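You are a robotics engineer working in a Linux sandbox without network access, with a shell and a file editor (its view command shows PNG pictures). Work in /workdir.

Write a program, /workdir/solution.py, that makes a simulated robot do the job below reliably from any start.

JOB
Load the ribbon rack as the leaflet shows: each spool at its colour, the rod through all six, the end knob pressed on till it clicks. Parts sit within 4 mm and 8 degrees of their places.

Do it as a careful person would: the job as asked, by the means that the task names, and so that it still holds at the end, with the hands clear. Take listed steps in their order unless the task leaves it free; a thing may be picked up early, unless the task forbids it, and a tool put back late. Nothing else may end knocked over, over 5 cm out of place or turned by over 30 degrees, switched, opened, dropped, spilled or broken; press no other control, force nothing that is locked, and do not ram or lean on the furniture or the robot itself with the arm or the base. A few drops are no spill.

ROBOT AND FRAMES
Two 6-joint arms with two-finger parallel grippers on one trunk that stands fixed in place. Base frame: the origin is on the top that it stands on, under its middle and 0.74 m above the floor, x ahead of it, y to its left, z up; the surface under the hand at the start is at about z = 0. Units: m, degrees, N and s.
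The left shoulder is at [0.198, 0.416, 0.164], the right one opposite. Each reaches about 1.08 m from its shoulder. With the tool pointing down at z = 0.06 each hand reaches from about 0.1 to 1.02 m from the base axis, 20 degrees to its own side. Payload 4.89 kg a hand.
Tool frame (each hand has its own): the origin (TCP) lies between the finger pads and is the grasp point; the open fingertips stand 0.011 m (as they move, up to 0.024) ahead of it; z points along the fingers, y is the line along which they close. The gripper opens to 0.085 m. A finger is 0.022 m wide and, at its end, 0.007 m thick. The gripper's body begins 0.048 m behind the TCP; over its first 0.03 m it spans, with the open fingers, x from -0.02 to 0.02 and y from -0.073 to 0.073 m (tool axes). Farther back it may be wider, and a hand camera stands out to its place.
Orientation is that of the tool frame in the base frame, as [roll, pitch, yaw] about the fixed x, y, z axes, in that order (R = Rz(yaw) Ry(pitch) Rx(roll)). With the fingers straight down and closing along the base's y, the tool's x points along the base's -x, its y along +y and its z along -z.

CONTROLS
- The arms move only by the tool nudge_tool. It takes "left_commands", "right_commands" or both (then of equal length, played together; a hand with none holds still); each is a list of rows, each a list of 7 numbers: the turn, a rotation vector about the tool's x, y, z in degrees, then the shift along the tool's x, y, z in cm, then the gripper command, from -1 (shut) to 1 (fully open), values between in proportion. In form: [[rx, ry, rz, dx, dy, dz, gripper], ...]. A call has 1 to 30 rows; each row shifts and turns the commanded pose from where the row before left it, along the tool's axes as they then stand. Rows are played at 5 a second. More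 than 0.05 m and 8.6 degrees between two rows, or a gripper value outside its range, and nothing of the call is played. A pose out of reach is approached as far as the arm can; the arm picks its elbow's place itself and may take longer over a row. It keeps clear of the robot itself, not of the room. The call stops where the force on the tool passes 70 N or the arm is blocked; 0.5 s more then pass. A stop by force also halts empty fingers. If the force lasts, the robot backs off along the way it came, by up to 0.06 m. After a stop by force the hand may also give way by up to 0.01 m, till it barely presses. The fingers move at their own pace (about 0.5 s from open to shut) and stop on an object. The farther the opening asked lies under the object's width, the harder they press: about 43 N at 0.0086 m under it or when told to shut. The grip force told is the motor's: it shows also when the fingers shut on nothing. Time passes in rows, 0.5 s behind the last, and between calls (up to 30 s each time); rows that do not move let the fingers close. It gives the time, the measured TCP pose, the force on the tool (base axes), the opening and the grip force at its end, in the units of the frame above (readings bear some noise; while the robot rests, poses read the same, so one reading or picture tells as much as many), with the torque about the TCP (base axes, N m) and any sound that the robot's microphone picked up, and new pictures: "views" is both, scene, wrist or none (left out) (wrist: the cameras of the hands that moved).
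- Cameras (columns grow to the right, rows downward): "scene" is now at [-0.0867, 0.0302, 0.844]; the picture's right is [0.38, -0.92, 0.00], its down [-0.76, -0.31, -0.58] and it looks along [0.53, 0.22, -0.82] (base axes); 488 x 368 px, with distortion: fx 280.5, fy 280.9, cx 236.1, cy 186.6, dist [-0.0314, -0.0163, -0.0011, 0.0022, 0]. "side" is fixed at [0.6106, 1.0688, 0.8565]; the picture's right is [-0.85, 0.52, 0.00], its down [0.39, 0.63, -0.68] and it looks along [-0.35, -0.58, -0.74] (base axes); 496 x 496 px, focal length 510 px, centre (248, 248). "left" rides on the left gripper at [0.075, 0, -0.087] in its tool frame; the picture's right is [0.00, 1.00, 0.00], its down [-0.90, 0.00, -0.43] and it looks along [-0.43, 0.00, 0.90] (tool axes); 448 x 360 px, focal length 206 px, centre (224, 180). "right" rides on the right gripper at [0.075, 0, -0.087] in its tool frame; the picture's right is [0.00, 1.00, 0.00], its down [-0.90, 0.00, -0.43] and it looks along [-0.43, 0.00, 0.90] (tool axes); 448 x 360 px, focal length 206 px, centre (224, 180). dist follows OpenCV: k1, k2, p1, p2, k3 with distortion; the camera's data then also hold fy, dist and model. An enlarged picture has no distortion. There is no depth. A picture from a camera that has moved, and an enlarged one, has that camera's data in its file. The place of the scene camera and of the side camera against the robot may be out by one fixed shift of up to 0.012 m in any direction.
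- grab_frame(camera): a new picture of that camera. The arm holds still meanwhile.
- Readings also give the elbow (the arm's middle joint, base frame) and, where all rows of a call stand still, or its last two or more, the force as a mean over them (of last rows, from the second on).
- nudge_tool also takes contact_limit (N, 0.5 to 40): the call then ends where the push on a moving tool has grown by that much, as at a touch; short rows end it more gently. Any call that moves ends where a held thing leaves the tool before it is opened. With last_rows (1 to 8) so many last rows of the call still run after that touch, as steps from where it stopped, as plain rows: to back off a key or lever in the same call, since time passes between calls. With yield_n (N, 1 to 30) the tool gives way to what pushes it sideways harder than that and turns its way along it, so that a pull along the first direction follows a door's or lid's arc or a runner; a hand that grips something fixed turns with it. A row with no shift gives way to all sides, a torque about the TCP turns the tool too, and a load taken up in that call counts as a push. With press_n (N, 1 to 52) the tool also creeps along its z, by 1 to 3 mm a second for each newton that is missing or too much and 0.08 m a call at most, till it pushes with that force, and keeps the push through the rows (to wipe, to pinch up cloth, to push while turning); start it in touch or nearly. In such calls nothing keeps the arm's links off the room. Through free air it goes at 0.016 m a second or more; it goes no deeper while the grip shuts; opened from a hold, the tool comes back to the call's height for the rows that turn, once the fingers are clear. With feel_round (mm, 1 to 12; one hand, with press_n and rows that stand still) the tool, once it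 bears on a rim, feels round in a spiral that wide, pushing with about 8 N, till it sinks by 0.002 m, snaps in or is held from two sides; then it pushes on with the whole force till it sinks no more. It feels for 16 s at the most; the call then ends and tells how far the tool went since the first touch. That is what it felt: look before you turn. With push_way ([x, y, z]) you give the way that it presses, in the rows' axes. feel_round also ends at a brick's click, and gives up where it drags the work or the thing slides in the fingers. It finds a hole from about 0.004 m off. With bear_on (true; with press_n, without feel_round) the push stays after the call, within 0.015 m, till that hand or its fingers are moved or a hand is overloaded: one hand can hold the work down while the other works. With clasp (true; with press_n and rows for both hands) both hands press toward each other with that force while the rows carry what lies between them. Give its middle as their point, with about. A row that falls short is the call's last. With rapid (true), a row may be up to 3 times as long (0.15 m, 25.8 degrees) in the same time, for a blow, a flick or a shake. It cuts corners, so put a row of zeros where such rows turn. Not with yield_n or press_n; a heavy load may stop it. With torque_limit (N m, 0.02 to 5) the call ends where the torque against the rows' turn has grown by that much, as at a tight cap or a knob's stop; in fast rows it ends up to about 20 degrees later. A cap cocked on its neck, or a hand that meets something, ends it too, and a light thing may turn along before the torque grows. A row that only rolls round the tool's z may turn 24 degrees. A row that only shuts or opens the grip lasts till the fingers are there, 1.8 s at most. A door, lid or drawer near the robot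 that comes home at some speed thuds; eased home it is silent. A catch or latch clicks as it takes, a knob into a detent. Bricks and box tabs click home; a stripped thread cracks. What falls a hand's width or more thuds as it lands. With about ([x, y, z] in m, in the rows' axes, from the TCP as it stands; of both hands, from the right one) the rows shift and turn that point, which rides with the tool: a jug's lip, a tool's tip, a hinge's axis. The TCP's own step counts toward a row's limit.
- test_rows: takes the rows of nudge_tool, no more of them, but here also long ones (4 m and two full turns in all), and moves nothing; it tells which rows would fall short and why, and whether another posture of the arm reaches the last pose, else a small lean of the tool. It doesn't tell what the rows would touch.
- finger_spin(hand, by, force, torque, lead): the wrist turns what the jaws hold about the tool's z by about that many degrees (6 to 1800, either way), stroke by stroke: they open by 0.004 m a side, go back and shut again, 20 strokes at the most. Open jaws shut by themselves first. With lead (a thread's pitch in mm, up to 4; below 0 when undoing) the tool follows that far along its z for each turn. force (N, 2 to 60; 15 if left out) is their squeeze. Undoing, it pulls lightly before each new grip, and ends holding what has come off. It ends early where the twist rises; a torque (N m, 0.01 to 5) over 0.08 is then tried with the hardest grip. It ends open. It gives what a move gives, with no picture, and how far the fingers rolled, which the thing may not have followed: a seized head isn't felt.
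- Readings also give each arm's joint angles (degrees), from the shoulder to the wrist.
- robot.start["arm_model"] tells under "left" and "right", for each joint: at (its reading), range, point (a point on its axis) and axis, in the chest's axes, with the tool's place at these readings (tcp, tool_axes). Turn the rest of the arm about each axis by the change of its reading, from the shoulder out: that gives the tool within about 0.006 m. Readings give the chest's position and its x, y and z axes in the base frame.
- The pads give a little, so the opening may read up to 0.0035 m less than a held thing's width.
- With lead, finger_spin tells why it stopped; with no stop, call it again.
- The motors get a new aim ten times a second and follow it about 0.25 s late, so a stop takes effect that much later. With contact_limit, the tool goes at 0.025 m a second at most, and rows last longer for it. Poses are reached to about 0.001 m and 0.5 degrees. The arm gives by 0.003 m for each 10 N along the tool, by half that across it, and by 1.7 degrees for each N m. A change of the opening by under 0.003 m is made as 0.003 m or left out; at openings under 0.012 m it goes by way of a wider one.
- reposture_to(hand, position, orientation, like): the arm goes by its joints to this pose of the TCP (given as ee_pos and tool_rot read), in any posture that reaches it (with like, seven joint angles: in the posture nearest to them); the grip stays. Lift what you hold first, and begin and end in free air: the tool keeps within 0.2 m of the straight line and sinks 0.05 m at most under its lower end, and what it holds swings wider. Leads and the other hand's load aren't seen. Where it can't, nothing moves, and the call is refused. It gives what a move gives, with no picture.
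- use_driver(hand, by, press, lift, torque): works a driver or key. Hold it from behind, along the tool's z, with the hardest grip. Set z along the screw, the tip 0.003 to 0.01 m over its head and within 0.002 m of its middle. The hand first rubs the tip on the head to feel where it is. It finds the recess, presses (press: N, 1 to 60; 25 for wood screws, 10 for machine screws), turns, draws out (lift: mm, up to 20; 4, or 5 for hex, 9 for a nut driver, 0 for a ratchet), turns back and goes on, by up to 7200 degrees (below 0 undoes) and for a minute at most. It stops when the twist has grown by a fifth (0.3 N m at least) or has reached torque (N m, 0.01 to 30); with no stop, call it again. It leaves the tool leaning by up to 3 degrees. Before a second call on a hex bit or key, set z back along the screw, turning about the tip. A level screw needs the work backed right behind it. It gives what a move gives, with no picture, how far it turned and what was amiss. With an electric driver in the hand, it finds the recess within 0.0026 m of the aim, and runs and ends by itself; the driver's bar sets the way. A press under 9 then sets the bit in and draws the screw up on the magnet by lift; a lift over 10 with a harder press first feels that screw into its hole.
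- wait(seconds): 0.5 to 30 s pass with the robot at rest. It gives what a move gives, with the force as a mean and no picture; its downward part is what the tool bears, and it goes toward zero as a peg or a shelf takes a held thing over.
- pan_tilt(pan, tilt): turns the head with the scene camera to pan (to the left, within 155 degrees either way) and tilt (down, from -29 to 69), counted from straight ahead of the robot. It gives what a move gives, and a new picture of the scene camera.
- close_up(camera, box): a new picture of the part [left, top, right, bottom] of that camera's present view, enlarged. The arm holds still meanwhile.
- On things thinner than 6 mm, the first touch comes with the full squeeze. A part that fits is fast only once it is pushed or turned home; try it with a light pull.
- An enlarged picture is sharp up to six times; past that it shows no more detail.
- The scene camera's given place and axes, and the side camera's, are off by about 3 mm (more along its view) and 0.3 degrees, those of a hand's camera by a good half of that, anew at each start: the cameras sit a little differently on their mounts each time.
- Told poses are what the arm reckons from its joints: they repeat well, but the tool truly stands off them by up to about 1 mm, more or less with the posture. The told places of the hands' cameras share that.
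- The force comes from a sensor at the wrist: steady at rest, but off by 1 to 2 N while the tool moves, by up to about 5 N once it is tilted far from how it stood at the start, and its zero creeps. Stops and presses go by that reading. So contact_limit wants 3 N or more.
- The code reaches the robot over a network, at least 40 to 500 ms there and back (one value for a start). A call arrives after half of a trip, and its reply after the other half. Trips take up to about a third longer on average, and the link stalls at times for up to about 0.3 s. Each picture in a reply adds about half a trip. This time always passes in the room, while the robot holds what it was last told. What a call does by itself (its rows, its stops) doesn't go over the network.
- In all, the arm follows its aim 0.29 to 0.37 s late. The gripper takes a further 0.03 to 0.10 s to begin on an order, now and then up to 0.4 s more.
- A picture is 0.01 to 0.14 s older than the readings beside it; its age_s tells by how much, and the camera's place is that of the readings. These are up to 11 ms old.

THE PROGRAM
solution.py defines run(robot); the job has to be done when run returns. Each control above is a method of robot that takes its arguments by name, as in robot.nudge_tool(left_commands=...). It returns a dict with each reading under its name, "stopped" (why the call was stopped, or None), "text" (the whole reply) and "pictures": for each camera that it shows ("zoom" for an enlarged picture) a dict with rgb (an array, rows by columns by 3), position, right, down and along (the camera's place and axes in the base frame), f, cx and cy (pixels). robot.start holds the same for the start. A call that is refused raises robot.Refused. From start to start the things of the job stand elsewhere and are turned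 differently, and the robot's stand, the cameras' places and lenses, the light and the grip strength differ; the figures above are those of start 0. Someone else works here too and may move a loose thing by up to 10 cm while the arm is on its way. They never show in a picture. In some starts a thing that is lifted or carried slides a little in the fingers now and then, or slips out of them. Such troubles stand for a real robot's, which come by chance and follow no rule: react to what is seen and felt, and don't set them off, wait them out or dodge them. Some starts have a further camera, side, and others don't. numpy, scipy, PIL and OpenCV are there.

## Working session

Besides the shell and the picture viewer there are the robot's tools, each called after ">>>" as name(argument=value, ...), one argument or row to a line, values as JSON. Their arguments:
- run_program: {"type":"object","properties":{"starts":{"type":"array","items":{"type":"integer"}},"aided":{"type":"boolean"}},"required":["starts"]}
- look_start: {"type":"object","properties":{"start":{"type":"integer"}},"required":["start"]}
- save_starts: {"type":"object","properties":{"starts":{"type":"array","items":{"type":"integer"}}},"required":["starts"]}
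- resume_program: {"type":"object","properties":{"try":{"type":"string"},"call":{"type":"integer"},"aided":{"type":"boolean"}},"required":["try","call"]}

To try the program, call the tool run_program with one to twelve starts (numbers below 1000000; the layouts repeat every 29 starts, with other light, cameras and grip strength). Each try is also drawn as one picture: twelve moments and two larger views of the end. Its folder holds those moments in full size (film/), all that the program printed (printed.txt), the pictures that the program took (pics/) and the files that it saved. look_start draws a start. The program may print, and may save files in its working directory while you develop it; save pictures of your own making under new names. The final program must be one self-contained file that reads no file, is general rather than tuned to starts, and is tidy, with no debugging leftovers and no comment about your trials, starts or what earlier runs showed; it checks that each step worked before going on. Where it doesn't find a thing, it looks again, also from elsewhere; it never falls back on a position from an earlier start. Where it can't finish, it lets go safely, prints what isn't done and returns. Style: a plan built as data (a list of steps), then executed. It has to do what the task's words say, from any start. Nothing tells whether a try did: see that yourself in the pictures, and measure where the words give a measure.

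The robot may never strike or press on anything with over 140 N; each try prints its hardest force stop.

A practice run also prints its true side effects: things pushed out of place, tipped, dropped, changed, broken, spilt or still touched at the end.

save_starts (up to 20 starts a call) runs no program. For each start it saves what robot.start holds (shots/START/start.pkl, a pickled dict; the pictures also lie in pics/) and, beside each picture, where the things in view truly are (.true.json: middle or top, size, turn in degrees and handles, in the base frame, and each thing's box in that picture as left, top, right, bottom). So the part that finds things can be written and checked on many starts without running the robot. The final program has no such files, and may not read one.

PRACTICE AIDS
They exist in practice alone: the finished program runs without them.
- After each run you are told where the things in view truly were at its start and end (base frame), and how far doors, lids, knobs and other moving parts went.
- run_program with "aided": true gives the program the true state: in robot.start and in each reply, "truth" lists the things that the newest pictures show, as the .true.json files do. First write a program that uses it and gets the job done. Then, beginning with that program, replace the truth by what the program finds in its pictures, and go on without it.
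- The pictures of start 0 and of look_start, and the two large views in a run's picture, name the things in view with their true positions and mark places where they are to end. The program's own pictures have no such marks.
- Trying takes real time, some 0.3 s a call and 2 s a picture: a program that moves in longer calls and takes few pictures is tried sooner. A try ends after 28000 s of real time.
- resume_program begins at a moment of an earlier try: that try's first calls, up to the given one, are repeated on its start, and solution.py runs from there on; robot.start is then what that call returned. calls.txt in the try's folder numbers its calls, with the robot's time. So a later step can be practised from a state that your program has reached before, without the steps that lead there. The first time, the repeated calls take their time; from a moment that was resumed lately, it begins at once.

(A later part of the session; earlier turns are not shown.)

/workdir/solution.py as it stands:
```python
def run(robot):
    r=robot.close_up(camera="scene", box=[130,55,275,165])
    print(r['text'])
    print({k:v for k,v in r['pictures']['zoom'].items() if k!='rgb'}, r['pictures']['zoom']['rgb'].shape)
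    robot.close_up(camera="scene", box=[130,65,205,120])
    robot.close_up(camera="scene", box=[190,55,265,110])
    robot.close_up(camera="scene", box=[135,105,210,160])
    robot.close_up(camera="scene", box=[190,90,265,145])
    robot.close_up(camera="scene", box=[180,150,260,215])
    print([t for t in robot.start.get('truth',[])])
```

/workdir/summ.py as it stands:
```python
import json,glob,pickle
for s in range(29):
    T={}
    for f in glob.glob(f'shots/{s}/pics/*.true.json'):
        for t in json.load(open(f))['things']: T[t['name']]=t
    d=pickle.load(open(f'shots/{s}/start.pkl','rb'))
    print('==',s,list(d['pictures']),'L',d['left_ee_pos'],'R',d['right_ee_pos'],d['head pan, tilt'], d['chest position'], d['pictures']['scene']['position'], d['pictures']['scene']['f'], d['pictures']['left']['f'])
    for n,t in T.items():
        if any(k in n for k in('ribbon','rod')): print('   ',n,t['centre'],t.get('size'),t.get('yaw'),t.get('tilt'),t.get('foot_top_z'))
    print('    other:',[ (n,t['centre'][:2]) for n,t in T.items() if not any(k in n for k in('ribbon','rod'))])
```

View /workdir/v/a.png

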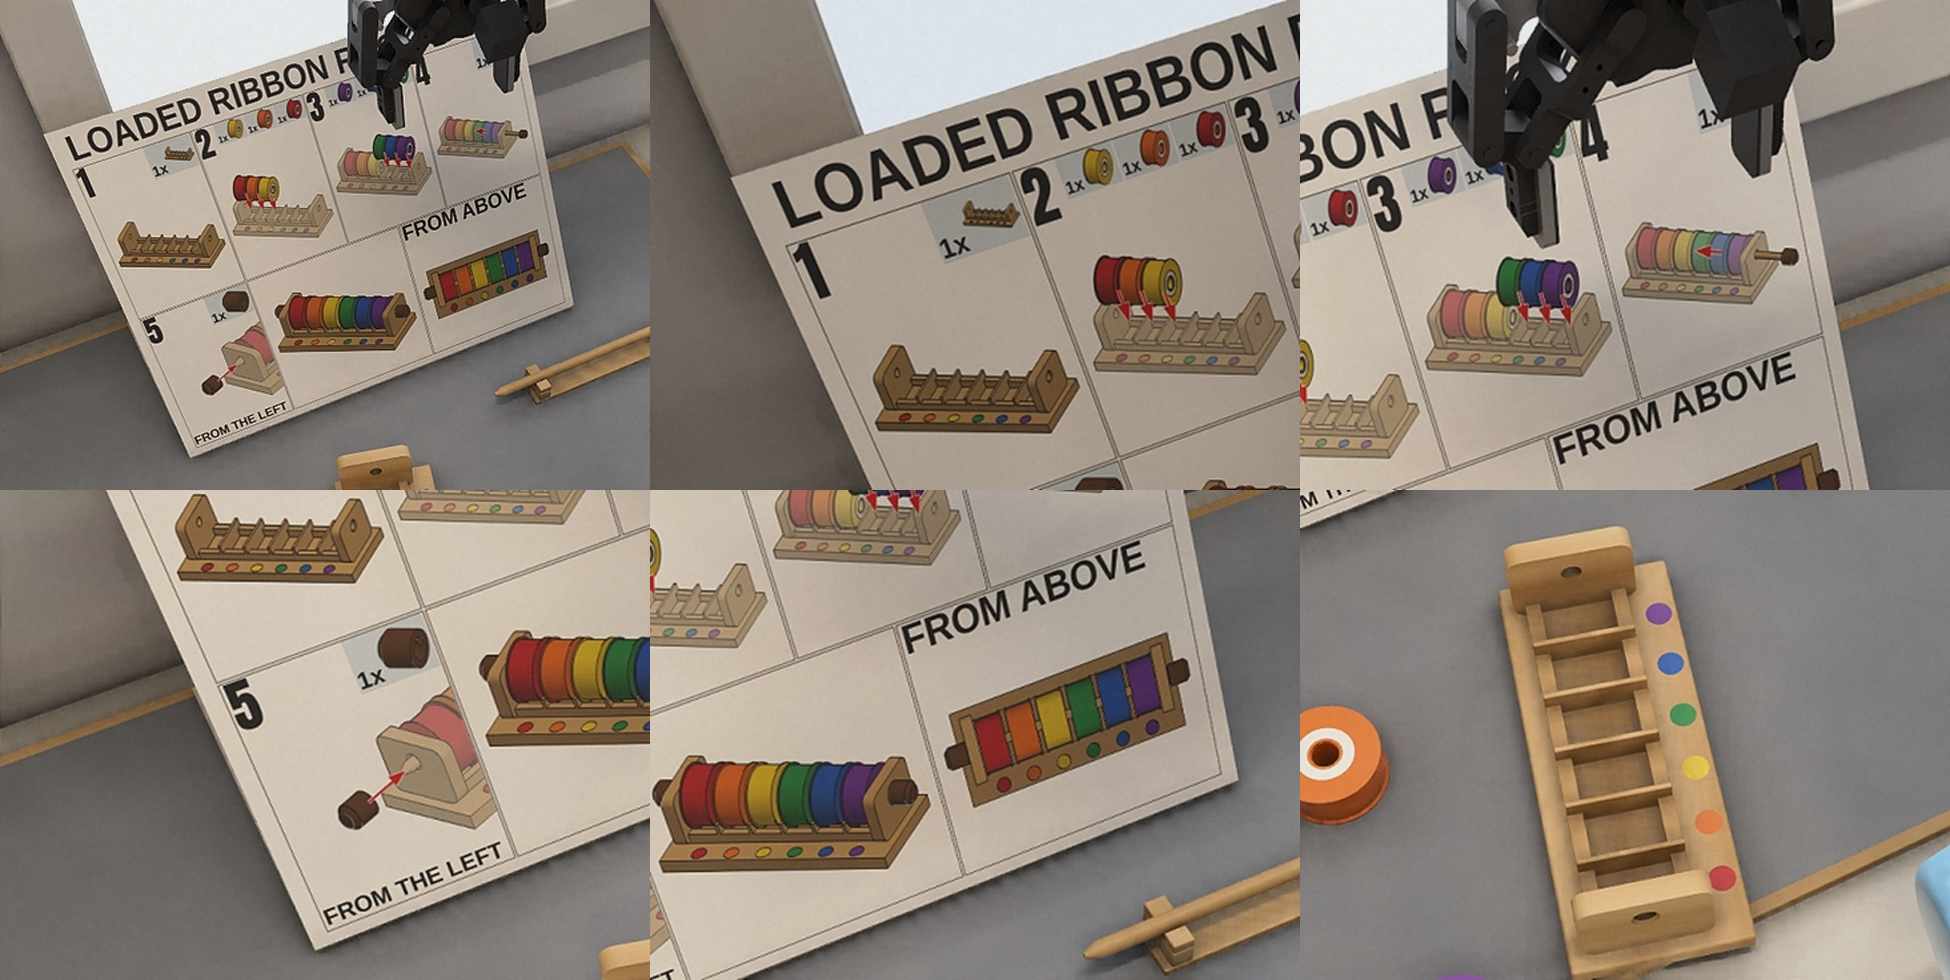

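```bash
cd /workdir; cat > xlib.py <<'E'
import numpy as np, cv2, math
from scipy.spatial.transform import Rotation as Rot
def rpy(r): return Rot.from_euler('xyz',r,degrees=True).as_matrix()
def rot(v): return Rot.from_rotvec(np.radians(np.asarray(v,float))).as_matrix()
def down(yaw=0,lean=0):
    """tool down; yaw: camera side is at -heading; lean>0 tips the fingers toward heading, camera goes under"""
    return rot([0,0,yaw])@rot([0,-lean,0])@np.diag([-1.,1,-1])
class B:
    def __init__(s,robot):
        s.r=robot; s.last=robot.start; s.g={'left':1,'right':1}
    def pose(s,h): return np.array(s.last[h+'_ee_pos']),rpy(s.last[h+'_tool_rot'])
    def call(s,name,**k):
        r=getattr(s.r,name)(**k)
        if 'left_ee_pos' in r: s.last=r
        return r
    def rows(s,h,p,R,step=0.045,turn=8,start=None):
        p0,R0=start or s.pose(h)
        rv=Rot.from_matrix(R0.T@R).as_rotvec()
        n=max(1,math.ceil(np.linalg.norm(p-p0)/step),math.ceil(np.degrees(np.linalg.norm(rv))/turn))
        out=[];Rc=R0
        for i in range(n):
            out.append([*np.degrees(rv/n),*(Rc.T@(p-p0)/n*100),s.g[h]])
            Rc=Rc@Rot.from_rotvec(rv/n).as_matrix()
        return [[float(x) for x in r] for r in out]
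    def go(s,h,p,R=None,g=None,step=0.045,turn=8,v=True,**k):
        p=np.array(p,float)
        if R is None: R=s.pose(h)[1]
        if g is not None: s.g[h]=g
        rows=s.rows(h,p,R,step,turn)
        for i in range(0,len(rows),30):
            r=s.call('nudge_tool',**{h+'_commands':rows[i:i+30]},**k)
            if r['stopped']: break
        pp,RR=s.pose(h)
        if v: print(h,'t',r['clock'],'err mm',np.round((pp-p)*1000,1),'deg',np.round(np.degrees(Rot.from_matrix(R.T@RR).as_rotvec()),1),'F',r[h+'_ft_force'],'q',r[h+'_joint angles'],r['stopped'] or '')
        return r
    def grip(s,h,w):
        s.g[h]=float(np.clip(w/0.085*2-1,-1,1))
        r=s.call('nudge_tool',**{h+'_commands':[[0,0,0,0,0,0,s.g[h]]]})
        print('grip',r[h+'_grip_width'],r[h+'_grasp_force'],r[h+'_ft_force'],r['stopped'] or '')
        return r
    def zoom(s,h,P,z=3):
        p,R=s.pose(h)
        c=p+R@np.array([0.075,0,-0.087]); d=R.T@(np.array(P)-c)
        al=np.array([-0.431,0,0.902]);dn=np.array([-0.902,0,-0.431])
        u=224+206*d[1]/(d@al); v=180+206*(d@dn)/(d@al)
        w,hh=224/z,180/z
        u=np.clip(u,w,448-w);v=np.clip(v,hh,360-hh)
        return s.r.close_up(camera=h,box=[int(u-w),int(v-hh),int(u+w),int(v+hh)])['pictures']['zoom']
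    def view(s,h,P,R,dist):
        al=R@np.array([-0.431,0,0.902])
        return s.go(h,np.array(P)-al*dist-R@np.array([0.075,0,-0.087]),R)
def truth(r): return {t['name']:t for t in r['truth']}
E
cat > exp.py <<'E'
def run(robot):
    b=B(robot); T=truth(robot.start)
    print(robot.start['text'])
    rk=np.array(T['ribbon rack']['centre'])
    b.go('right',[0.35,-0.35,0.3],down())
    h='left'
    b.go(h,[0.33,0.25,0.25],down())
    b.view(h,rk,down(0,-25.5),0.26); r=b.zoom(h,rk,2); 
    for dy in (-0.08,0,0.08): b.zoom(h,rk+[0,dy,0],5)
    b.view(h,rk,down(0,15),0.24); 
    for dy in (-0.08,0,0.08): b.zoom(h,rk+[0,dy,0],4)
    b.go(h,[0.33,0.2,0.22],down(-90,0))
    b.view(h,rk+[0,0.06,0],down(-90,20),0.22); b.zoom(h,rk+[0,0.1,0],4); b.zoom(h,rk+[0,-0.08,0],6); b.zoom(h,rk+[0,0,0],5)
    k=np.array(T['rod end knob']['centre'])
    b.go(h,[0.33,0.2,0.22],down(0,0))
    b.view(h,k,down(0,-20),0.2); b.zoom(h,k,6)
    b.view(h,k,down(0,20),0.19); b.zoom(h,k,6)
    k=np.array(T['blue ribbon spool']['centre'])
    b.view(h,k,down(0,20),0.19); b.zoom(h,k,5)
    b.view(h,k,down(0,-25.5),0.2); b.zoom(h,k,5)
    b.go(h,[0.33,0.4,0.3],down(0,0))
    h='right'
    k=np.array(T['spool rod']['centre'])
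    b.view(h,k,down(0,-15),0.25); b.zoom(h,k,1.7); b.zoom(h,k+[0,0.1,0],6); b.zoom(h,k+[0,-0.1,0],6)
    b.view(h,k,down(0,15),0.22); b.zoom(h,k+[0,0.1,0],5); b.zoom(h,k+[0,-0.1,0],5)
E
cat xlib.py exp.py > solution.py; python3 summ.py | grep -A12 '== 24'
```

```text
== 24 ['scene', 'right', 'left', 'side'] L [0.4968, 0.6021, 0.3502] R [0.3835, 0.0652, 0.2983] [14.2, 64.9] [0.0, -0.0001, 0.164] [-0.0961  0.0161  0.8312] 262.3 206.0
    ribbon rack [0.334, 0.07, 0.04] [0.229, 0.092, 0.062] -91.0 0 [0.009, 0.071]
    red ribbon spool [0.225, -0.2, 0.022] [0.056, 0.056, 0.026] -147.0 0 [0.009, 0.035]
    orange ribbon spool [0.373, 0.284, 0.022] [0.056, 0.056, 0.026] 51.0 0 [0.009, 0.035]
    yellow ribbon spool [0.197, -0.102, 0.022] [0.056, 0.056, 0.026] -5.0 0 [0.009, 0.035]
    green ribbon spool [0.214, 0.351, 0.022] [0.056, 0.056, 0.026] -27.0 0 [0.009, 0.035]
    blue ribbon spool [0.377, 0.369, 0.022] [0.056, 0.056, 0.026] -91.0 0 [0.009, 0.035]
    purple ribbon spool [0.184, 0.217, 0.018] [0.056, 0.056, 0.026] -79.0 12 [-0.001, 0.038]
    spool rod [0.441, -0.155, 0.03] [0.022, 0.022, 0.249] 179.0 90 [0.017, 0.043]
    rod end knob [0.416, 0.177, 0.02] [0.022, 0.022, 0.022] 36.0 0 [0.009, 0.031]
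    ribbon rack leaflet [0.619, 0.043, 0.142] [0.42, 0.193, 0.265] -91.0 0 [0.009, 0.274]
    rod rest [0.44, -0.153, 0.02] [0.17, 0.032, 0.022] -91.0 0 [0.009, 0.031]
    other: [('grey work board', [0.46, 0.047]), ('carton leaflet', [0.516, 0.84]), ('storage label', [0.267, 0.525]), ('label feeder', [0.293, 0.525]), ('washing soda box', [0.317, 0.665])]
```

>>> run_program(
  starts=[24],
  aided=true,
)

```text
start 24: the program ran to its end; ended at 37 s after 33 calls; force stops 0; side effects: none; picture: runs/005_start24/film.png
truly, at the start (base frame, m): ribbon rack middle [0.334, 0.07, 0.04], turned -91.0 degrees; red ribbon spool middle [0.225, -0.2, 0.022], turned -147.0 degrees; orange ribbon spool middle [0.373, 0.284, 0.022], turned 51.0 degrees; yellow ribbon spool middle [0.197, -0.102, 0.022], turned -5.0 degrees; green ribbon spool middle [0.214, 0.351, 0.022], turned -27.0 degrees; blue ribbon spool middle [0.377, 0.369, 0.022], turned -91.0 degrees; purple ribbon spool middle [0.184, 0.217, 0.018], turned -79.0 degrees; spool rod middle [0.441, -0.155, 0.03], turned 179.0 degrees; rod end knob middle [0.416, 0.177, 0.02], turned 36.0 degrees; grey work board middle [0.46, 0.047, 0.005], turned -91.0 degrees; ribbon rack leaflet middle [0.619, 0.043, 0.142], turned -91.0 degrees; carton leaflet middle [0.516, 0.84, 0.133], turned -90.0 degrees; rod rest middle [0.44, -0.153, 0.02], turned -91.0 degrees; storage label middle [0.267, 0.525, 0.075], turned -90.0 degrees; label feeder middle [0.293, 0.525, 0.038], turned -90.0 degrees; washing soda box middle [0.317, 0.665, 0.018], turned 3.0 degrees
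truly, at the end (base frame, m): ribbon rack middle [0.334, 0.07, 0.04], turned -91.0 degrees; red ribbon spool middle [0.225, -0.2, 0.022], turned -147.0 degrees; orange ribbon spool middle [0.373, 0.284, 0.022], turned 51.0 degrees; yellow ribbon spool middle [0.197, -0.102, 0.022], turned -5.0 degrees; green ribbon spool middle [0.214, 0.351, 0.022], turned -27.0 degrees; blue ribbon spool middle [0.377, 0.369, 0.022], turned -91.0 degrees; purple ribbon spool middle [0.184, 0.217, 0.018], turned -79.0 degrees; spool rod middle [0.441, -0.155, 0.03], turned 179.0 degrees; rod end knob middle [0.416, 0.177, 0.02], turned 36.0 degrees; rod rest middle [0.44, -0.153, 0.02], turned -91.0 degrees; grey work board middle [0.46, 0.047, 0.005], turned -91.0 degrees; storage label middle [0.267, 0.525, 0.075], turned -90.0 degrees; label feeder middle [0.293, 0.525, 0.038], turned -90.0 degrees; ribbon rack leaflet middle [0.619, 0.043, 0.142], turned -91.0 degrees; polishing cloth middle [0.285, -0.485, 0.019], its own corners [[0.326, -0.587, 0.002], [0.292, -0.467, 0.001], [0.291, -0.386, 0.001], [0.172, -0.556, 0.001]], 35% lying open; washing soda box middle [0.317, 0.665, 0.018], turned 3.0 degrees
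clock: 0.0
left_ee_pos: [0.4968, 0.6021, 0.3502]
left_tool_rot: [-180.0, 0.0, -180.0]
left_ft_force: [0.0, 0.0, 0.0]
left_wrist_torque: [0.0, 0.0, 0.0]
left_grip_width: 0.0852
left_grasp_force: 0.0
left_joint angles: [-39.1, -5.1, 0.0, 94.4, 89.3, 90.0, -39.1]
left_elbow: [0.0351, 0.3909, 0.5869]
right_ee_pos: [0.3835, 0.0652, 0.2983]
right_tool_rot: [179.9, 0.0, -180.0]
right_ft_force: [0.0, 0.0, 0.0]
right_wrist_torque: [0.0, 0.0, 0.0]
right_grip_width: 0.0852
right_grasp_force: 0.0
right_joint angles: [43.0, 10.5, 0.0, 85.7, 96.2, 89.9, 43.0]
right_elbow: [0.1119, -0.3621, 0.582]
chest position: [0.0, -0.0001, 0.164]
chest axes: [[1.0, 0.0, 0.0], [0.0, 1.0, 0.0], [0.0, 0.0, 1.0]]
head pan, tilt: [14.2, 64.9]
right t 2.8 err mm [-1.   0.4  0. ] deg [-0.3 -0.2 -0.1] F [0.3, -0.1, 0.2] q [-13.4, -32.3, 0.0, 119.6, 87.4, 89.7, -13.4] 
left t 5.6 err mm [-0.2  0.5  0.5] deg [-0.1  0.  -0. ] F [0.2, 0.2, 0.3] q [7.3, -28.1, 0.0, 124.9, 96.9, 90.1, 7.3] 
left t 7.5 err mm [-0.2 -0.3 -0.5] deg [-0.   0.   0.3] F [-0.5, 0.5, -0.1] q [26.2, 8.4, 0.0, 102.2, 87.4, 79.1, 23.7] 
left t 10.7 err mm [1.3 0.1 0.6] deg [-0.1 -0.2 -0.1] F [0.3, 0.2, 0.6] q [46.2, -9.8, 0.0, 132.1, 132.8, 101.0, 45.3] 
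left t 14.8 err mm [-1.  -0.5 -1. ] deg [ 0.2 -0.3 -0.1] F [-0.9, -0.3, 0.5] q [16.4, -22.0, 0.0, 126.3, 104.2, 89.7, -73.5] 
left t 16.3 err mm [-0.1 -0.2  0.2] deg [0.  0.2 0.1] F [0.6, 0.2, -0.1] q [3.6, -21.7, 0.0, 141.5, 121.1, 70.2, -86.3] 
left t 20.4 err mm [0.4 0.  0.2] deg [-0.1  0.  -0.5] F [0.0, 1.1, 0.6] q [16.6, -21.9, 0.0, 126.1, 104.2, 90.1, 17.0] 
left t 22.1 err mm [-0.4 -0.4 -0.1] deg [-0.2  0.1  0.1] F [-0.2, -0.4, -0.6] q [13.0, 10.6, 0.0, 111.7, 102.6, 85.8, 12.2] 
left t 24.4 err mm [0.9 0.6 0.5] deg [ 0.2 -0.  -0. ] F [1.7, -0.7, 1.3] q [22.1, -5.6, 0.0, 144.2, 157.4, 97.2, 20.9] 
left t 26.6 err mm [  7.2 -39.   -0.8] deg [ 0.2  0.1 -0. ] F [0.8, -0.6, 1.2] q [-13.3, -33.4, 0.0, 158.7, 144.7, 85.3, -12.6] 
left t 28.9 err mm [ 0.3 -0.3  0.4] deg [ 0.1 -0.3  0.2] F [-0.9, -0.7, -0.5] q [-10.8, 2.1, 0.0, 121.4, 98.6, 94.4, -9.9] 
left t 31.2 err mm [-0.3 -1.1  0.5] deg [-0.3  0.  -0. ] F [0.2, 0.9, 0.9] q [-24.9, -36.8, 0.0, 121.2, 84.5, 90.3, -24.9] 
right t 33.5 err mm [-0.2 -0.5 -0.7] deg [0.1 0.1 0.2] F [0.3, -1.4, -0.4] q [15.7, 6.3, 0.0, 107.1, 98.8, 86.1, 15.3] 
right t 36.0 err mm [0.3 0.4 0.2] deg [-0.5 -0.1 -0. ] F [0.2, 0.6, 0.6] q [23.5, -6.9, 0.0, 135.4, 142.6, 95.5, 22.7]
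```

```bash
cd /workdir; cat > mont.py <<'E'
import sys,cv2,numpy as np,glob,os
def mont(fs,out,cols=4,w=448):
    ims=[]
    for f in fs:
        i=cv2.imread(f); i=cv2.resize(i,(w,int(w*360/448)),interpolation=cv2.INTER_CUBIC if i.shape[1]<w else cv2.INTER_AREA)
        ims.append(cv2.putText(i,os.path.basename(f)[:-4],(4,14),0,0.5,(0,0,255),1))
    while len(ims)%cols: ims.append(ims[0]*0)
    cv2.imwrite(out,np.vstack([np.hstack(ims[i:i+cols]) for i in range(0,len(ims),cols)]))
if __name__=='__main__':
    run=sorted(glob.glob('runs/*'+sys.argv[1]+'*'))[-1]
    fs=[f for f in sorted(glob.glob(run+'/pics/*.png')) if not os.path.basename(f).startswith('000')]
    sel=eval('fs['+sys.argv[2]+']') if len(sys.argv)>2 else fs
    print(run,len(fs))
    mont(sel,'v/a.png',int(sys.argv[3]) if len(sys.argv)>3 else 4,int(sys.argv[4]) if len(sys.argv)>4 else 448)
E
python3 mont.py 005 : 4
```

```text
runs/005_start24 19
```

View /workdir/v/a.png

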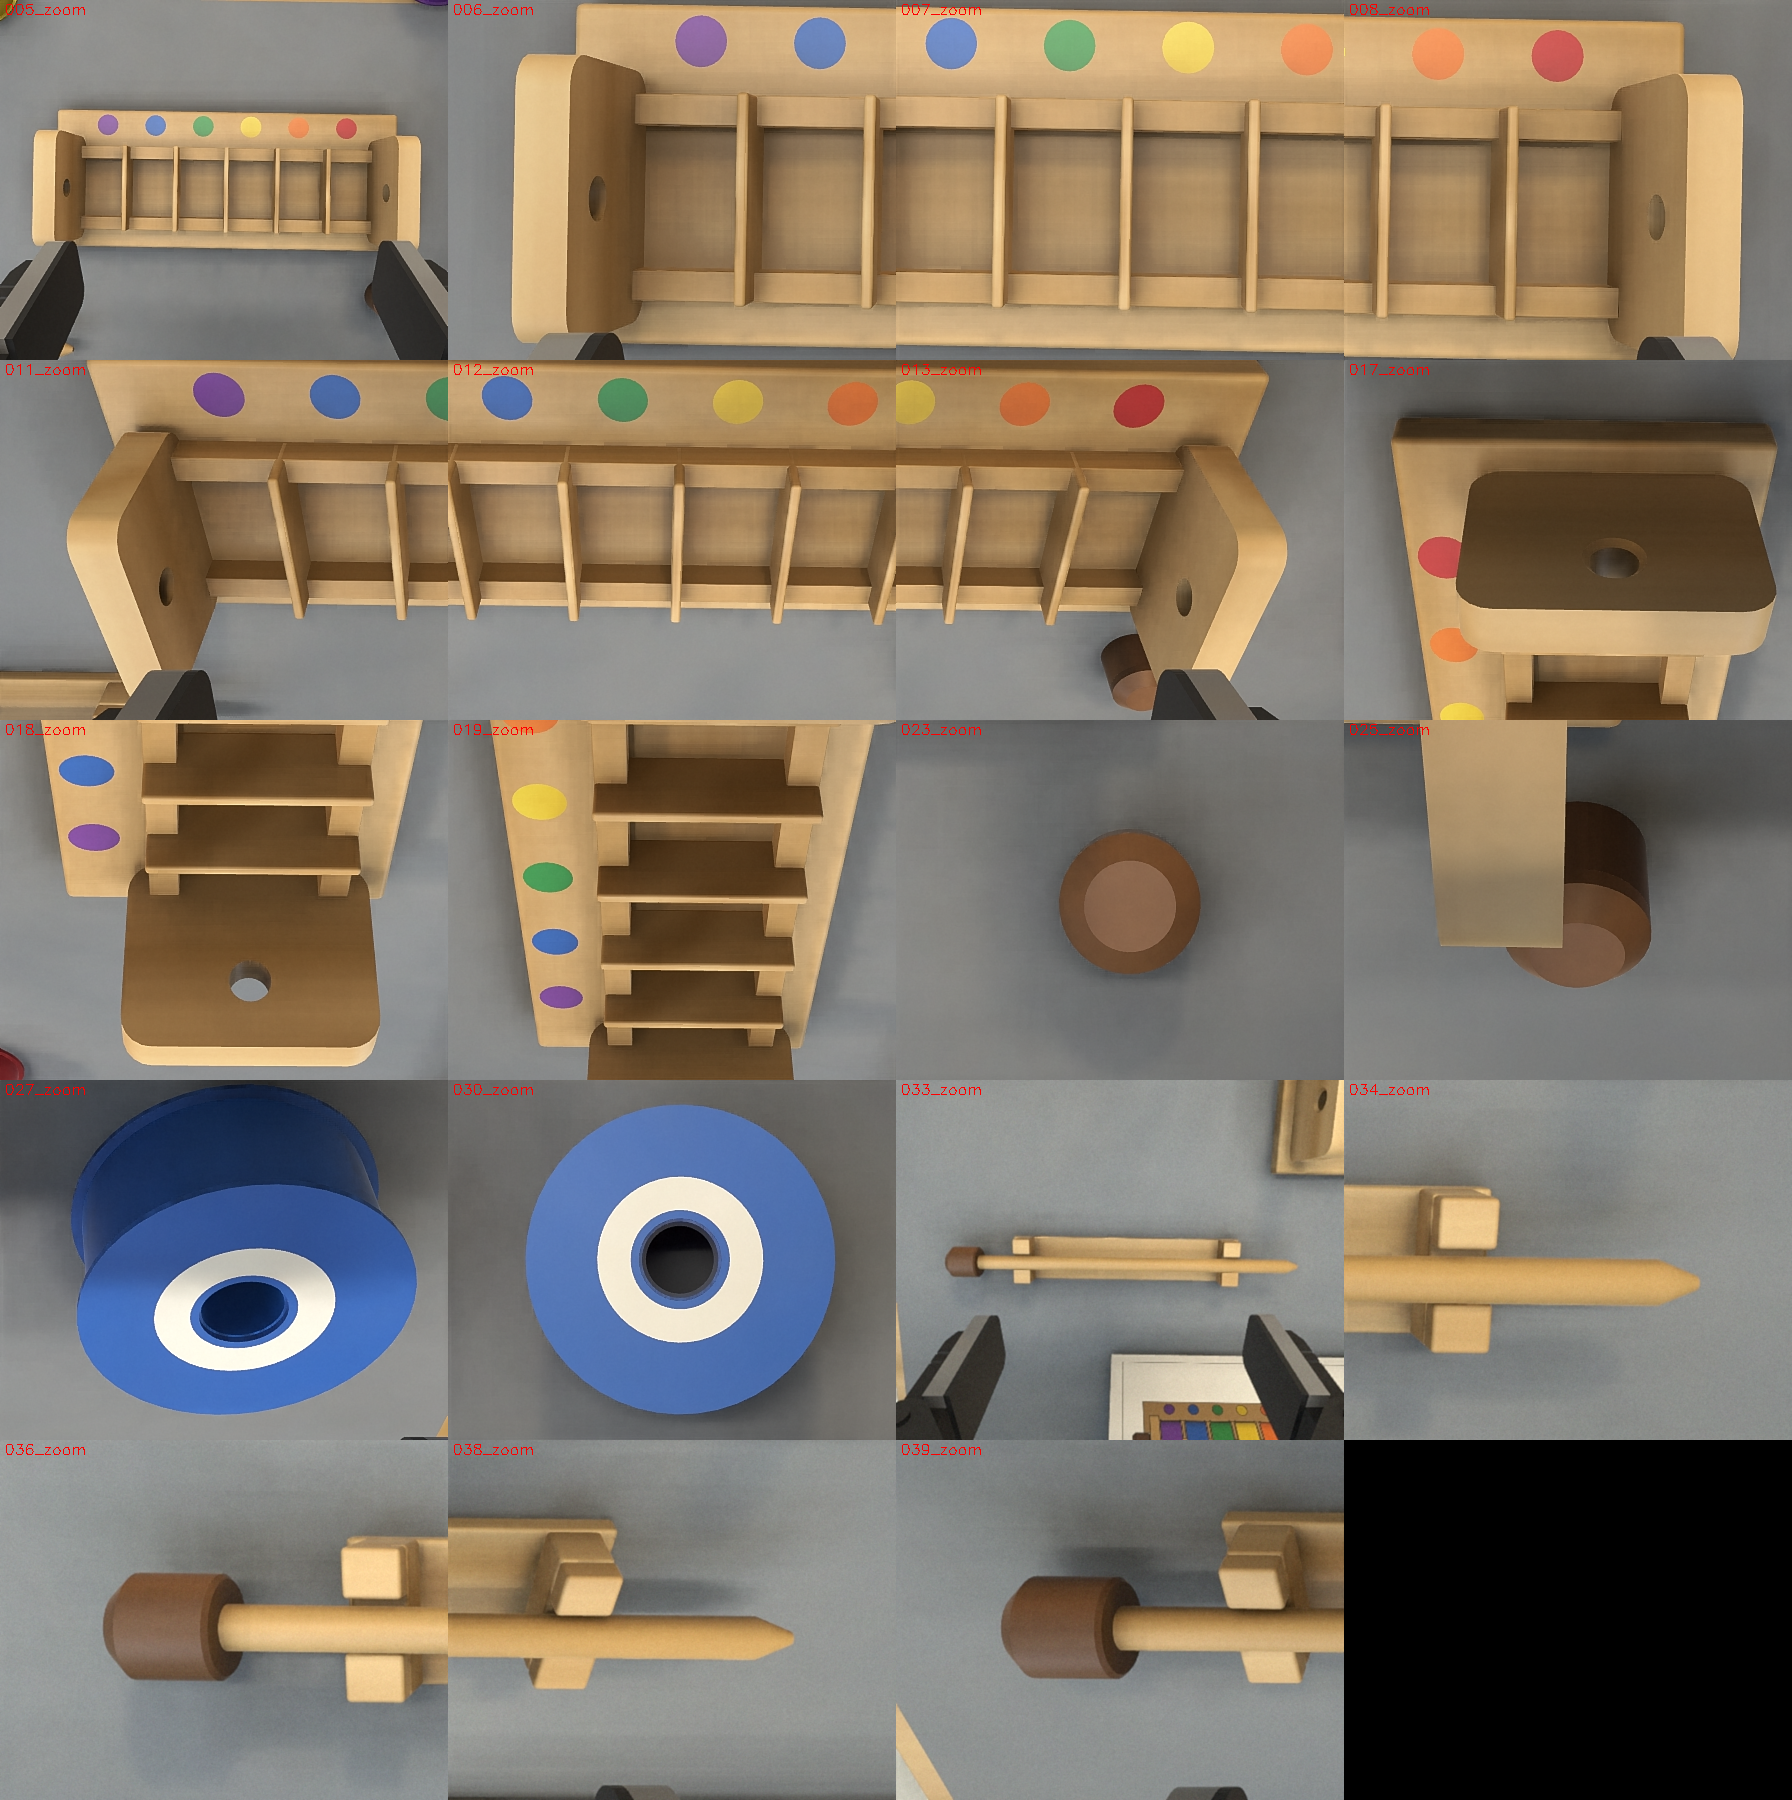

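```bash
cd /workdir; cat > tri.py <<'E'
import json,numpy as np,cv2
def cam(run,n):
    import glob
    f=glob.glob(f'runs/{run}*/pics/{n:03d}_*.json')[0]
    c=json.load(open(f)); c['rgb']=cv2.imread(f[:-5]+'.png')[:,:,::-1]
    for k in('position','right','down','along'): c[k]=np.array(c[k])
    return c
def ray(c,u,v):
    d=c['along']+c['right']*(u-c['cx'])/c['f']+c['down']*(v-c['cy'])/c['f']; return d/np.linalg.norm(d)
def tri(obs):
    A=0;b=0
    for c,u,v in obs:
        d=ray(c,u,v);M=np.eye(3)-np.outer(d,d);A=A+M;b=b+M@c['position']
    return np.linalg.solve(A,b)
def onz(c,u,v,z):
    d=ray(c,u,v);return c['position']+d*(z-c['position'][2])/d[2]
def proj(c,P):
    d=np.asarray(P)-c['position'];return np.stack([c['cx']+c['f']*(d@c['right'])/(d@c['along']),c['cy']+c['f']*(d@c['down'])/(d@c['along'])],-1)
E
cat > m1.py <<'E'
from tri import *
ids=[5,6,7,8,11,12,13,17,18,19,23,25,27,30,33,34,36,38,39]
C={n:cam('005',n) for n in ids}
print({n:C[n]['rgb'].shape[:2] for n in ids})
def o(x,y):
    k=(y//360)*4+x//448;c=C[ids[int(k)]];H,W=c['rgb'].shape[:2]
    return c,(x%448+.5)*W/448,(y%360+.5)*H/360
pur=tri([o(700,41),o(218,394),o(93,837),o(561,997)]);red=tri([o(1557,56),o(1138,405)])
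print('purple',pur,'red',red,np.linalg.norm(pur-red)/5)
ex=(pur-red);ex[2]=0;ex/=np.linalg.norm(ex);ey=np.cross([0,0,1],ex);O=(pur+red)/2;O[2]=0.009
def L(P): return np.round(np.array([(P-O)@ex,(P-O)@ey,P[2]-O[2]])*1000,1)
T=lambda n,*p:print(n,L(tri([o(*q) for q in p])))
print('dots',L(pur),L(red))
T('hole purple inner',(597,198),(165,587),(250,981))
T('hole red inner',(1656,217),(1184,597))
T('base corner red front',(1683,24),(1268,376),(1391,439))
T('divider top front p/b',(744,95),(275,478),(146,870))
T('divider top back p/b',(740,305),(299,617),(360,872))
T('divider top front g/y',(1127,100),(680,484),(598,897))
T('divider top back g/y',(1124,308),(675,621),(806,900))
T('rail front purple outer top',(636,95),(173,456))
T('rail front purple inner top',(636,123),(176,482),(178,895))
T('rail back purple inner top',(634,269),(206,582),(319,896))
T('rail back purple outer top',(634,299),(209,596),(349,896))
T('plate purple top inner',(567,200),(250,1046))
T('plate purple top outer',(514,200),(250,1064))
for z in (0.071,):
  for p in [(567,200),(514,200),(1685,200),(1741,200),(1620,608),(1620,653),(250,1046),(250,1064)]: print('plate top',p,L(onz(*o(*p),z)))
for p in [(577,5),(1683,24),(1391,439),(1777,444),(700,346),(1500,355),(66,896),(381,898)]: print('base',p,L(onz(*o(*p),pur[2])))
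def onx(ob,x):
    c,u,v=ob;d=ray(c,u,v);t=(x-(c['position']-O)@ex)/(d@ex);return L(c['position']+t*d)
for p in [(122,1020),(380,1020),(229,981),(271,981),(250,961),(250,1001),(250,1046),(140,1045)]: print('inner plate',p,onx(o(*p),0.0945))
for p in [(1456,590),(1777,590),(1586,557),(1647,557),(1616,537),(1616,579),(1616,608),(1616,472),(1480,608)]: print('outer plate',p,onx(o(*p),-0.1065))
print('spool');c=onz(*o(680,1259),0.035)
for p in [(525,1259),(835,1259),(597,1259),(763,1259),(631,1259),(730,1259),(641,1259),(718,1259),(645,1259),(714,1259)]: print(p,np.round((onz(*o(*p),0.035)-c)*1000,1))
print('knob');c=onz(*o(1130,906),0.031);print(c)
for p,z in [((1084,906),.031),((1176,906),.031),((1059,902),.027),((1200,902),.027)]: print(p,np.round((onz(*o(*p),z)-c)*1000,1))
tip=tri([o(1700,1282),o(794,1638)]);print('tip',tip)
for p in [(1700,1282),(1655,1260),(1655,1306),(1500,1257),(1500,1302),(104,1627),(135,1574),(135,1679),(220,1574),(220,1679),(300,1605),(300,1651),(232,1627)]: print(p,np.round((onz(*o(*p),0.030)-tip)*1000,1))
E
python3 m1.py
```

```text
{5: (360, 448), 6: (360, 448), 7: (360, 448), 8: (360, 448), 11: (360, 448), 12: (360, 448), 13: (360, 448), 17: (360, 448), 18: (360, 448), 19: (360, 448), 23: (360, 448), 25: (360, 448), 27: (360, 448), 30: (360, 448), 33: (360, 448), 34: (360, 448), 36: (360, 448), 38: (360, 448), 39: (360, 448)}
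purple [ 0.29696193 -0.01091387  0.02063722] red [0.29953299 0.15094401 0.02004158] 0.03237588011171104
dots [80.9 -0.  11.6] [-80.9  -0.   11. ]
hole purple inner [95.6 42.  44.8]
hole red inner [-95.3  42.4  44.8]
base corner red front [-114.6   -8.6   10.7]
divider top front p/b [64.  15.4 30. ]
divider top back p/b [64.7 69.  30.1]
divider top front g/y [ 0.  15.9 29.9]
divider top back g/y [ 0.3 69.2 30.4]
rail front purple outer top [94.9 14.6 19.1]
rail front purple inner top [94.9 22.7 21.2]
rail back purple inner top [94.6 61.3 21.6]
rail back purple outer top [95.3 69.2 20.6]
plate purple top inner [95.1 42.2 62.3]
plate purple top outer [107.   42.4  62.2]
plate top (567, 200) [95.3 41.4 62. ]
plate top (514, 200) [107.1  41.6  62. ]
plate top (1685, 200) [-95.1  38.   62. ]
plate top (1741, 200) [-107.5   37.9   62. ]
plate top (1620, 608) [-106.8   44.7   62. ]
plate top (1620, 653) [-94.2  45.5  62. ]
plate top (250, 1046) [95.9 42.9 62. ]
plate top (250, 1064) [107.5  43.3  62. ]
base (577, 5) [114.1 -10.3  11.6]
base (1683, 24) [-114.9   -9.    11.6]
base (1391, 439) [-114.7   -7.3   11.6]
base (1777, 444) [-114.4   83.9   11.6]
base (700, 346) [79.6 81.9 11.6]
base (1500, 355) [-66.6  81.1  11.6]
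base (66, 896) [114.6  -9.2  11.6]
base (381, 898) [114.9  82.4  11.6]
inner plate (122, 1020) [94.5 10.5 56.1]
inner plate (380, 1020) [94.5 76.  55.9]
inner plate (229, 981) [94.5 37.7 45.9]
inner plate (271, 981) [94.5 48.6 45.8]
inner plate (250, 961) [94.5 43.2 40.4]
inner plate (250, 1001) [94.5 43.1 51.1]
inner plate (250, 1046) [94.5 42.9 62.5]
inner plate (140, 1045) [94.5 15.4 62.4]
outer plate (1456, 590) [-106.5   11.5   56.5]
outer plate (1777, 590) [-106.5   77.4   55.6]
outer plate (1586, 557) [-106.5   38.2   45.3]
outer plate (1647, 557) [-106.5   51.4   45.1]
outer plate (1616, 537) [-106.5   45.    38. ]
outer plate (1616, 579) [-106.5   44.4   52.5]
outer plate (1616, 608) [-106.5   44.    61.6]
outer plate (1616, 472) [-106.5   46.1   11.9]
outer plate (1480, 608) [-106.5   16.8   62. ]
spool
(525, 1259) [ -0.1 -28.3   0. ]
(835, 1259) [ 0.1 28.3  0. ]
(597, 1259) [ -0.  -15.1   0. ]
(763, 1259) [ 0.  15.1  0. ]
(631, 1259) [-0.  -8.9  0. ]
(730, 1259) [0.  9.1 0. ]
(641, 1259) [-0.  -7.1  0. ]
(718, 1259) [0.  6.9 0. ]
(645, 1259) [-0.  -6.4  0. ]
(714, 1259) [0.  6.2 0. ]
knob
[0.41584978 0.17687235 0.031     ]
(1084, 906) [-0.  -7.1  0. ]
(1176, 906) [0.  7.1 0. ]
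(1059, 902) [ -0.3 -11.1  -4. ]
(1200, 902) [-0.2 11.  -4. ]
tip [ 0.44589063 -0.02912113  0.03074031]
(1700, 1282) [ 0.2  0.2 -0.7]
(1655, 1260) [-4.4 -9.3 -0.7]
(1655, 1306) [ 5.1 -8.5 -0.7]
(1500, 1257) [ -5.2 -40.6  -0.7]
(1500, 1302) [  4.1 -40.1  -0.7]
(104, 1627) [  -4.4 -252.    -0.7]
(135, 1574) [ -15.2 -244.7   -0.7]
(135, 1679) [   6.5 -246.7   -0.7]
(220, 1574) [ -15.1 -227.5   -0.7]
(220, 1679) [   6.6 -229.2   -0.7]
(300, 1605) [  -8.7 -211.8   -0.7]
(300, 1651) [   0.8 -212.5   -0.7]
(232, 1627) [  -4.2 -225.9   -0.7]
```

```bash
cd /workdir; cat > exp.py <<'E'
def tip(w): return 0.011+math.sqrt(0.0575**2-(w/2-0.0055)**2)-0.044
def run(robot):
    b=B(robot); T=truth(robot.start)
    def show(n,cam='scene'):
        t=truth(robot.grab_frame(camera=cam)).get(n); print('   ',n,t and (t['centre'],t['yaw'],t['tilt']))
    b.go('right',[0.35,-0.1,0.2],down())
    b.go('left',[0.35,0.2,0.3],down(-90,55))
    b.zoom('left',[0.32,-0.1,0.28],2)
    b.go('right',[0.35,-0.1,0.2],down(-90))
    b.zoom('left',[0.35,-0.1,0.28],2)
    b.go('right',[0.35,-0.3,0.25],down(0))
    h='left'
    b.go(h,[0.33,0.2,0.2],down(0))
    rk=np.array(T['ribbon rack']['centre']); yaw=T['ribbon rack']['yaw']
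    c=rk+rot([0,0,yaw])@[0,0.0055,0]
    b.grip(h,0.075)
    b.go(h,[c[0],c[1],0.1],down(yaw))
    b.go(h,[c[0],c[1],0.009+0.011+0.002+tip(0.054)],down(yaw),step=0.02,views='wrist')
    b.grip(h,0)
    r=b.call('wait',seconds=0.5); print(r['left_ft_force'])
    b.go(h,[c[0],c[1],0.1],down(yaw),step=0.02,views='both')
    r=b.call('wait',seconds=0.5); print(r['left_ft_force'],r['left_wrist_torque'])
    b.go(h,[c[0]-0.06,c[1]-0.0,0.1],down(yaw+60))
    b.go(h,[c[0]-0.06,c[1]-0.0,0.05],down(yaw+60))
    b.go(h,[c[0]-0.06,c[1]-0.0,0.038],down(yaw+60),contact_limit=4)
    b.grip(h,0.075)
    b.go(h,[c[0]-0.06,c[1]-0.0,0.15],down(yaw+60),views='both')
    # spool
    s=np.array(T['orange ribbon spool']['centre'])
    b.grip(h,0.085)
    R=down(-90,45); P=s+[0,0,0.013]-R[:,2]*0.0+np.array([0,0.004,0])
    b.go(h,P+[0,0,0.08],R)
    b.go(h,P,R,step=0.02,views='both')
    b.grip(h,0)
    b.go(h,P+[0,0,0.08],R,views='both')
    b.zoom(h,b.pose(h)[0],2)
    R2=down(-90,-45); s2=np.array([0.30,0.3,0.037])
    P2=s2+R2@R.T@(P-s)
    b.go(h,P2+[0,0,0.08],R2,views='both'); b.zoom(h,b.pose(h)[0],2)
    b.go(h,P2+[0,0,0.01],R2)
    b.go(h,P2+[0,0,-0.004],R2,contact_limit=4,views='both')
    b.grip(h,0.085)
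    show('orange ribbon spool','left')
    b.go(h,P2+[0,0,0.08],R2,views='both')
    for i in range(3):
        b.call('wait',seconds=3); show('orange ribbon spool','left')
    R=down(-90,0)
    b.go(h,s2+[0,0,0.08],R,views='both')
    t=truth(robot.grab_frame(camera='left'))['orange ribbon spool']; s2=np.array(t['centre'])
    b.go(h,s2+[0,0,0.008],R,step=0.02,views='both')
    b.grip(h,0)
    b.go(h,s2+[0,0,0.08],R,views='both');b.zoom(h,b.pose(h)[0],2);show('orange ribbon spool','left')
    b.go(h,s2+[0,0,0.008],R,step=0.02);b.grip(h,0.085);b.go(h,s2+[0,0,0.15],R)
E
cat xlib.py exp.py > solution.py
```

```text
(no output)
```

>>> run_program(
  starts=[24],
  aided=true,
)

```text
start 24: the program ran to its end; ended at 83 s after 48 calls; force stops 0; side effects: none; picture: runs/006_start24/film.png
truly, at the start (base frame, m): ribbon rack middle [0.334, 0.07, 0.04], turned -91.0 degrees; red ribbon spool middle [0.225, -0.2, 0.022], turned -147.0 degrees; orange ribbon spool middle [0.373, 0.284, 0.022], turned 51.0 degrees; yellow ribbon spool middle [0.197, -0.102, 0.022], turned -5.0 degrees; green ribbon spool middle [0.214, 0.351, 0.022], turned -27.0 degrees; blue ribbon spool middle [0.377, 0.369, 0.022], turned -91.0 degrees; purple ribbon spool middle [0.184, 0.217, 0.018], turned -79.0 degrees; spool rod middle [0.441, -0.155, 0.03], turned 179.0 degrees; rod end knob middle [0.416, 0.177, 0.02], turned 36.0 degrees; grey work board middle [0.46, 0.047, 0.005], turned -91.0 degrees; ribbon rack leaflet middle [0.619, 0.043, 0.142], turned -91.0 degrees; carton leaflet middle [0.516, 0.84, 0.133], turned -90.0 degrees; rod rest middle [0.44, -0.153, 0.02], turned -91.0 degrees; storage label middle [0.267, 0.525, 0.075], turned -90.0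 degrees; label feeder middle [0.293, 0.525, 0.038], turned -90.0 degrees; washing soda box middle [0.317, 0.665, 0.018], turned 3.0 degrees
truly, at the end (base frame, m): ribbon rack middle [0.276, 0.065, 0.04], turned -31.0 degrees; red ribbon spool middle [0.225, -0.2, 0.022], turned -147.0 degrees; orange ribbon spool middle [0.303, 0.3, 0.037], turned 0.0 degrees; yellow ribbon spool middle [0.197, -0.102, 0.022], turned -5.0 degrees; green ribbon spool middle [0.214, 0.351, 0.022], turned -27.0 degrees; blue ribbon spool middle [0.377, 0.369, 0.022], turned -91.0 degrees; purple ribbon spool middle [0.184, 0.217, 0.018], turned -79.0 degrees; spool rod middle [0.441, -0.155, 0.03], turned 179.0 degrees; rod end knob middle [0.416, 0.177, 0.02], turned 36.0 degrees; storage label middle [0.267, 0.525, 0.075], turned -90.0 degrees; label feeder middle [0.293, 0.525, 0.038], turned -90.0 degrees; rod rest middle [0.44, -0.153, 0.02], turned -91.0 degrees; polishing cloth middle [0.285, -0.485, 0.019], its own corners [[0.326, -0.587, 0.002], [0.292, -0.467, 0.001], [0.291, -0.386, 0.001], [0.172, -0.556, 0.001]], 35% lying open; grey work board middle [0.46, 0.047, 0.005], turned -91.0 degrees; washing soda box middle [0.317, 0.665, 0.018], turned 3.0 degrees; ribbon rack leaflet middle [0.618, 0.043, 0.142], turned -91.0 degrees
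1 -0.1] F [-0.1, 0.2, -1.0] q [39.1, 5.6, 0.0, 134.8, 140.3, 90.1, 8.2] stopped in row 1 (left hand): the force on the tool changed by as much as was asked; the commanded pose now lies on the row's line, as far along as the tool got
grip 0.0756 0.0 [0.2, 0.0, 0.9] 
left t 36.2 err mm [0.3 0.5 0. ] deg [-0.  -0.2 -0.1] F [-0.4, 0.2, 0.2] q [38.9, -6.8, 0.0, 126.5, 119.9, 90.0, 8.1] 
grip 0.0852 0.0 [-0.1, 0.1, 0.7] 
left t 40.5 err mm [ 0.6 -0.1  0. ] deg [-0.1 -0.1  0.1] F [1.6, -1.0, -1.1] q [-32.3, -15.1, 0.0, 143.2, 99.9, 53.1, -131.9] 
left t 42.3 err mm [ 0.1 -0.6 -0.4] deg [-0.1 -0.2  0.1] F [1.3, -0.8, -0.8] q [-32.3, -0.6, 0.0, 149.7, 120.9, 53.1, -132.0] 
grip 0.0556 42.2 [0.5, -0.9, -1.1] 
left t 45.9 err mm [ 0.1 -0.1  0.1] deg [ 0.4  0.3 -0.1] F [0.7, -0.5, -1.8] q [-31.9, -15.0, 0.0, 142.9, 99.8, 53.6, -131.4] 
left t 49.6 err mm [ 0.3 -0.2 -0.4] deg [ 0.  -0.3 -0.2] F [-0.7, -0.6, 0.9] q [31.3, -3.8, 0.0, 133.3, 102.3, 126.9, -49.2] 
left t 51.4 err mm [-0.7  0.6  0.4] deg [-0.2 -0.   0.1] F [-1.7, 0.3, 0.6] q [31.6, 6.0, 0.0, 138.3, 116.9, 127.2, -49.3] 
left t 52.9 err mm [ 0.3 -0.3  4. ] deg [ 0.1  0.1 -0.1] F [-1.4, -0.4, 1.9] q [31.5, 8.0, 0.0, 138.4, 118.5, 127.1, -48.7] stopped in row 1 (left hand): the force on the tool changed by as much as was asked; the commanded pose now lies on the row's line, as far along as the tool got
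grip 0.0852 0.1 [-1.0, -0.9, 0.7] 
    orange ribbon spool ([0.302, 0.3, 0.037], 0.0, 90)
left t 55.9 err mm [-0.1  0.2 -0.4] deg [ 0.1 -0.4  0.1] F [-0.9, -0.1, 0.4] q [31.3, -3.9, 0.0, 133.4, 102.3, 126.9, -49.6] 
    orange ribbon spool ([0.302, 0.3, 0.037], 0.0, 90)
    orange ribbon spool ([0.302, 0.3, 0.037], 0.0, 90)
    orange ribbon spool ([0.302, 0.3, 0.037], 0.0, 90)
left t 70.2 err mm [-0.9  0.2 -0.2] deg [-0.   0.1  0.2] F [-0.5, 0.0, 0.7] q [-3.4, -31.6, 0.0, 146.8, 115.2, 90.1, -93.6] 
left t 72.3 err mm [ 0.  -0.2  0.3] deg [ 0.1  0.2 -0.3] F [-0.5, -0.1, 0.7] q [-3.2, -19.6, 0.0, 154.5, 134.9, 90.2, -92.8] 
grip 0.0552 41.5 [0.4, -0.5, 0.7] 
left t 75.9 err mm [-0.1  0.8 -0.1] deg [-0.1 -0.3  0.2] F [0.1, -0.1, 0.0] q [-3.9, -31.3, 0.0, 146.8, 115.5, 89.7, -94.1] 
    orange ribbon spool ([0.302, 0.301, 0.107], 0.0, 90)
left t 79.2 err mm [1.  0.2 0.7] deg [ 0.3  0.2 -0.3] F [-2.4, 0.3, 4.8] q [-3.2, -19.3, 0.0, 154.2, 134.6, 90.2, -92.9] 
grip 0.0852 0.1 [-0.3, 0.2, 0.2] 
left t 83.0 err mm [-0.5 -0.4  0.5] deg [-0.1  0.1  0.2] F [0.4, 0.7, 0.5] q [-3.2, -36.1, 0.0, 137.6, 101.6, 90.0, -93.4]
```

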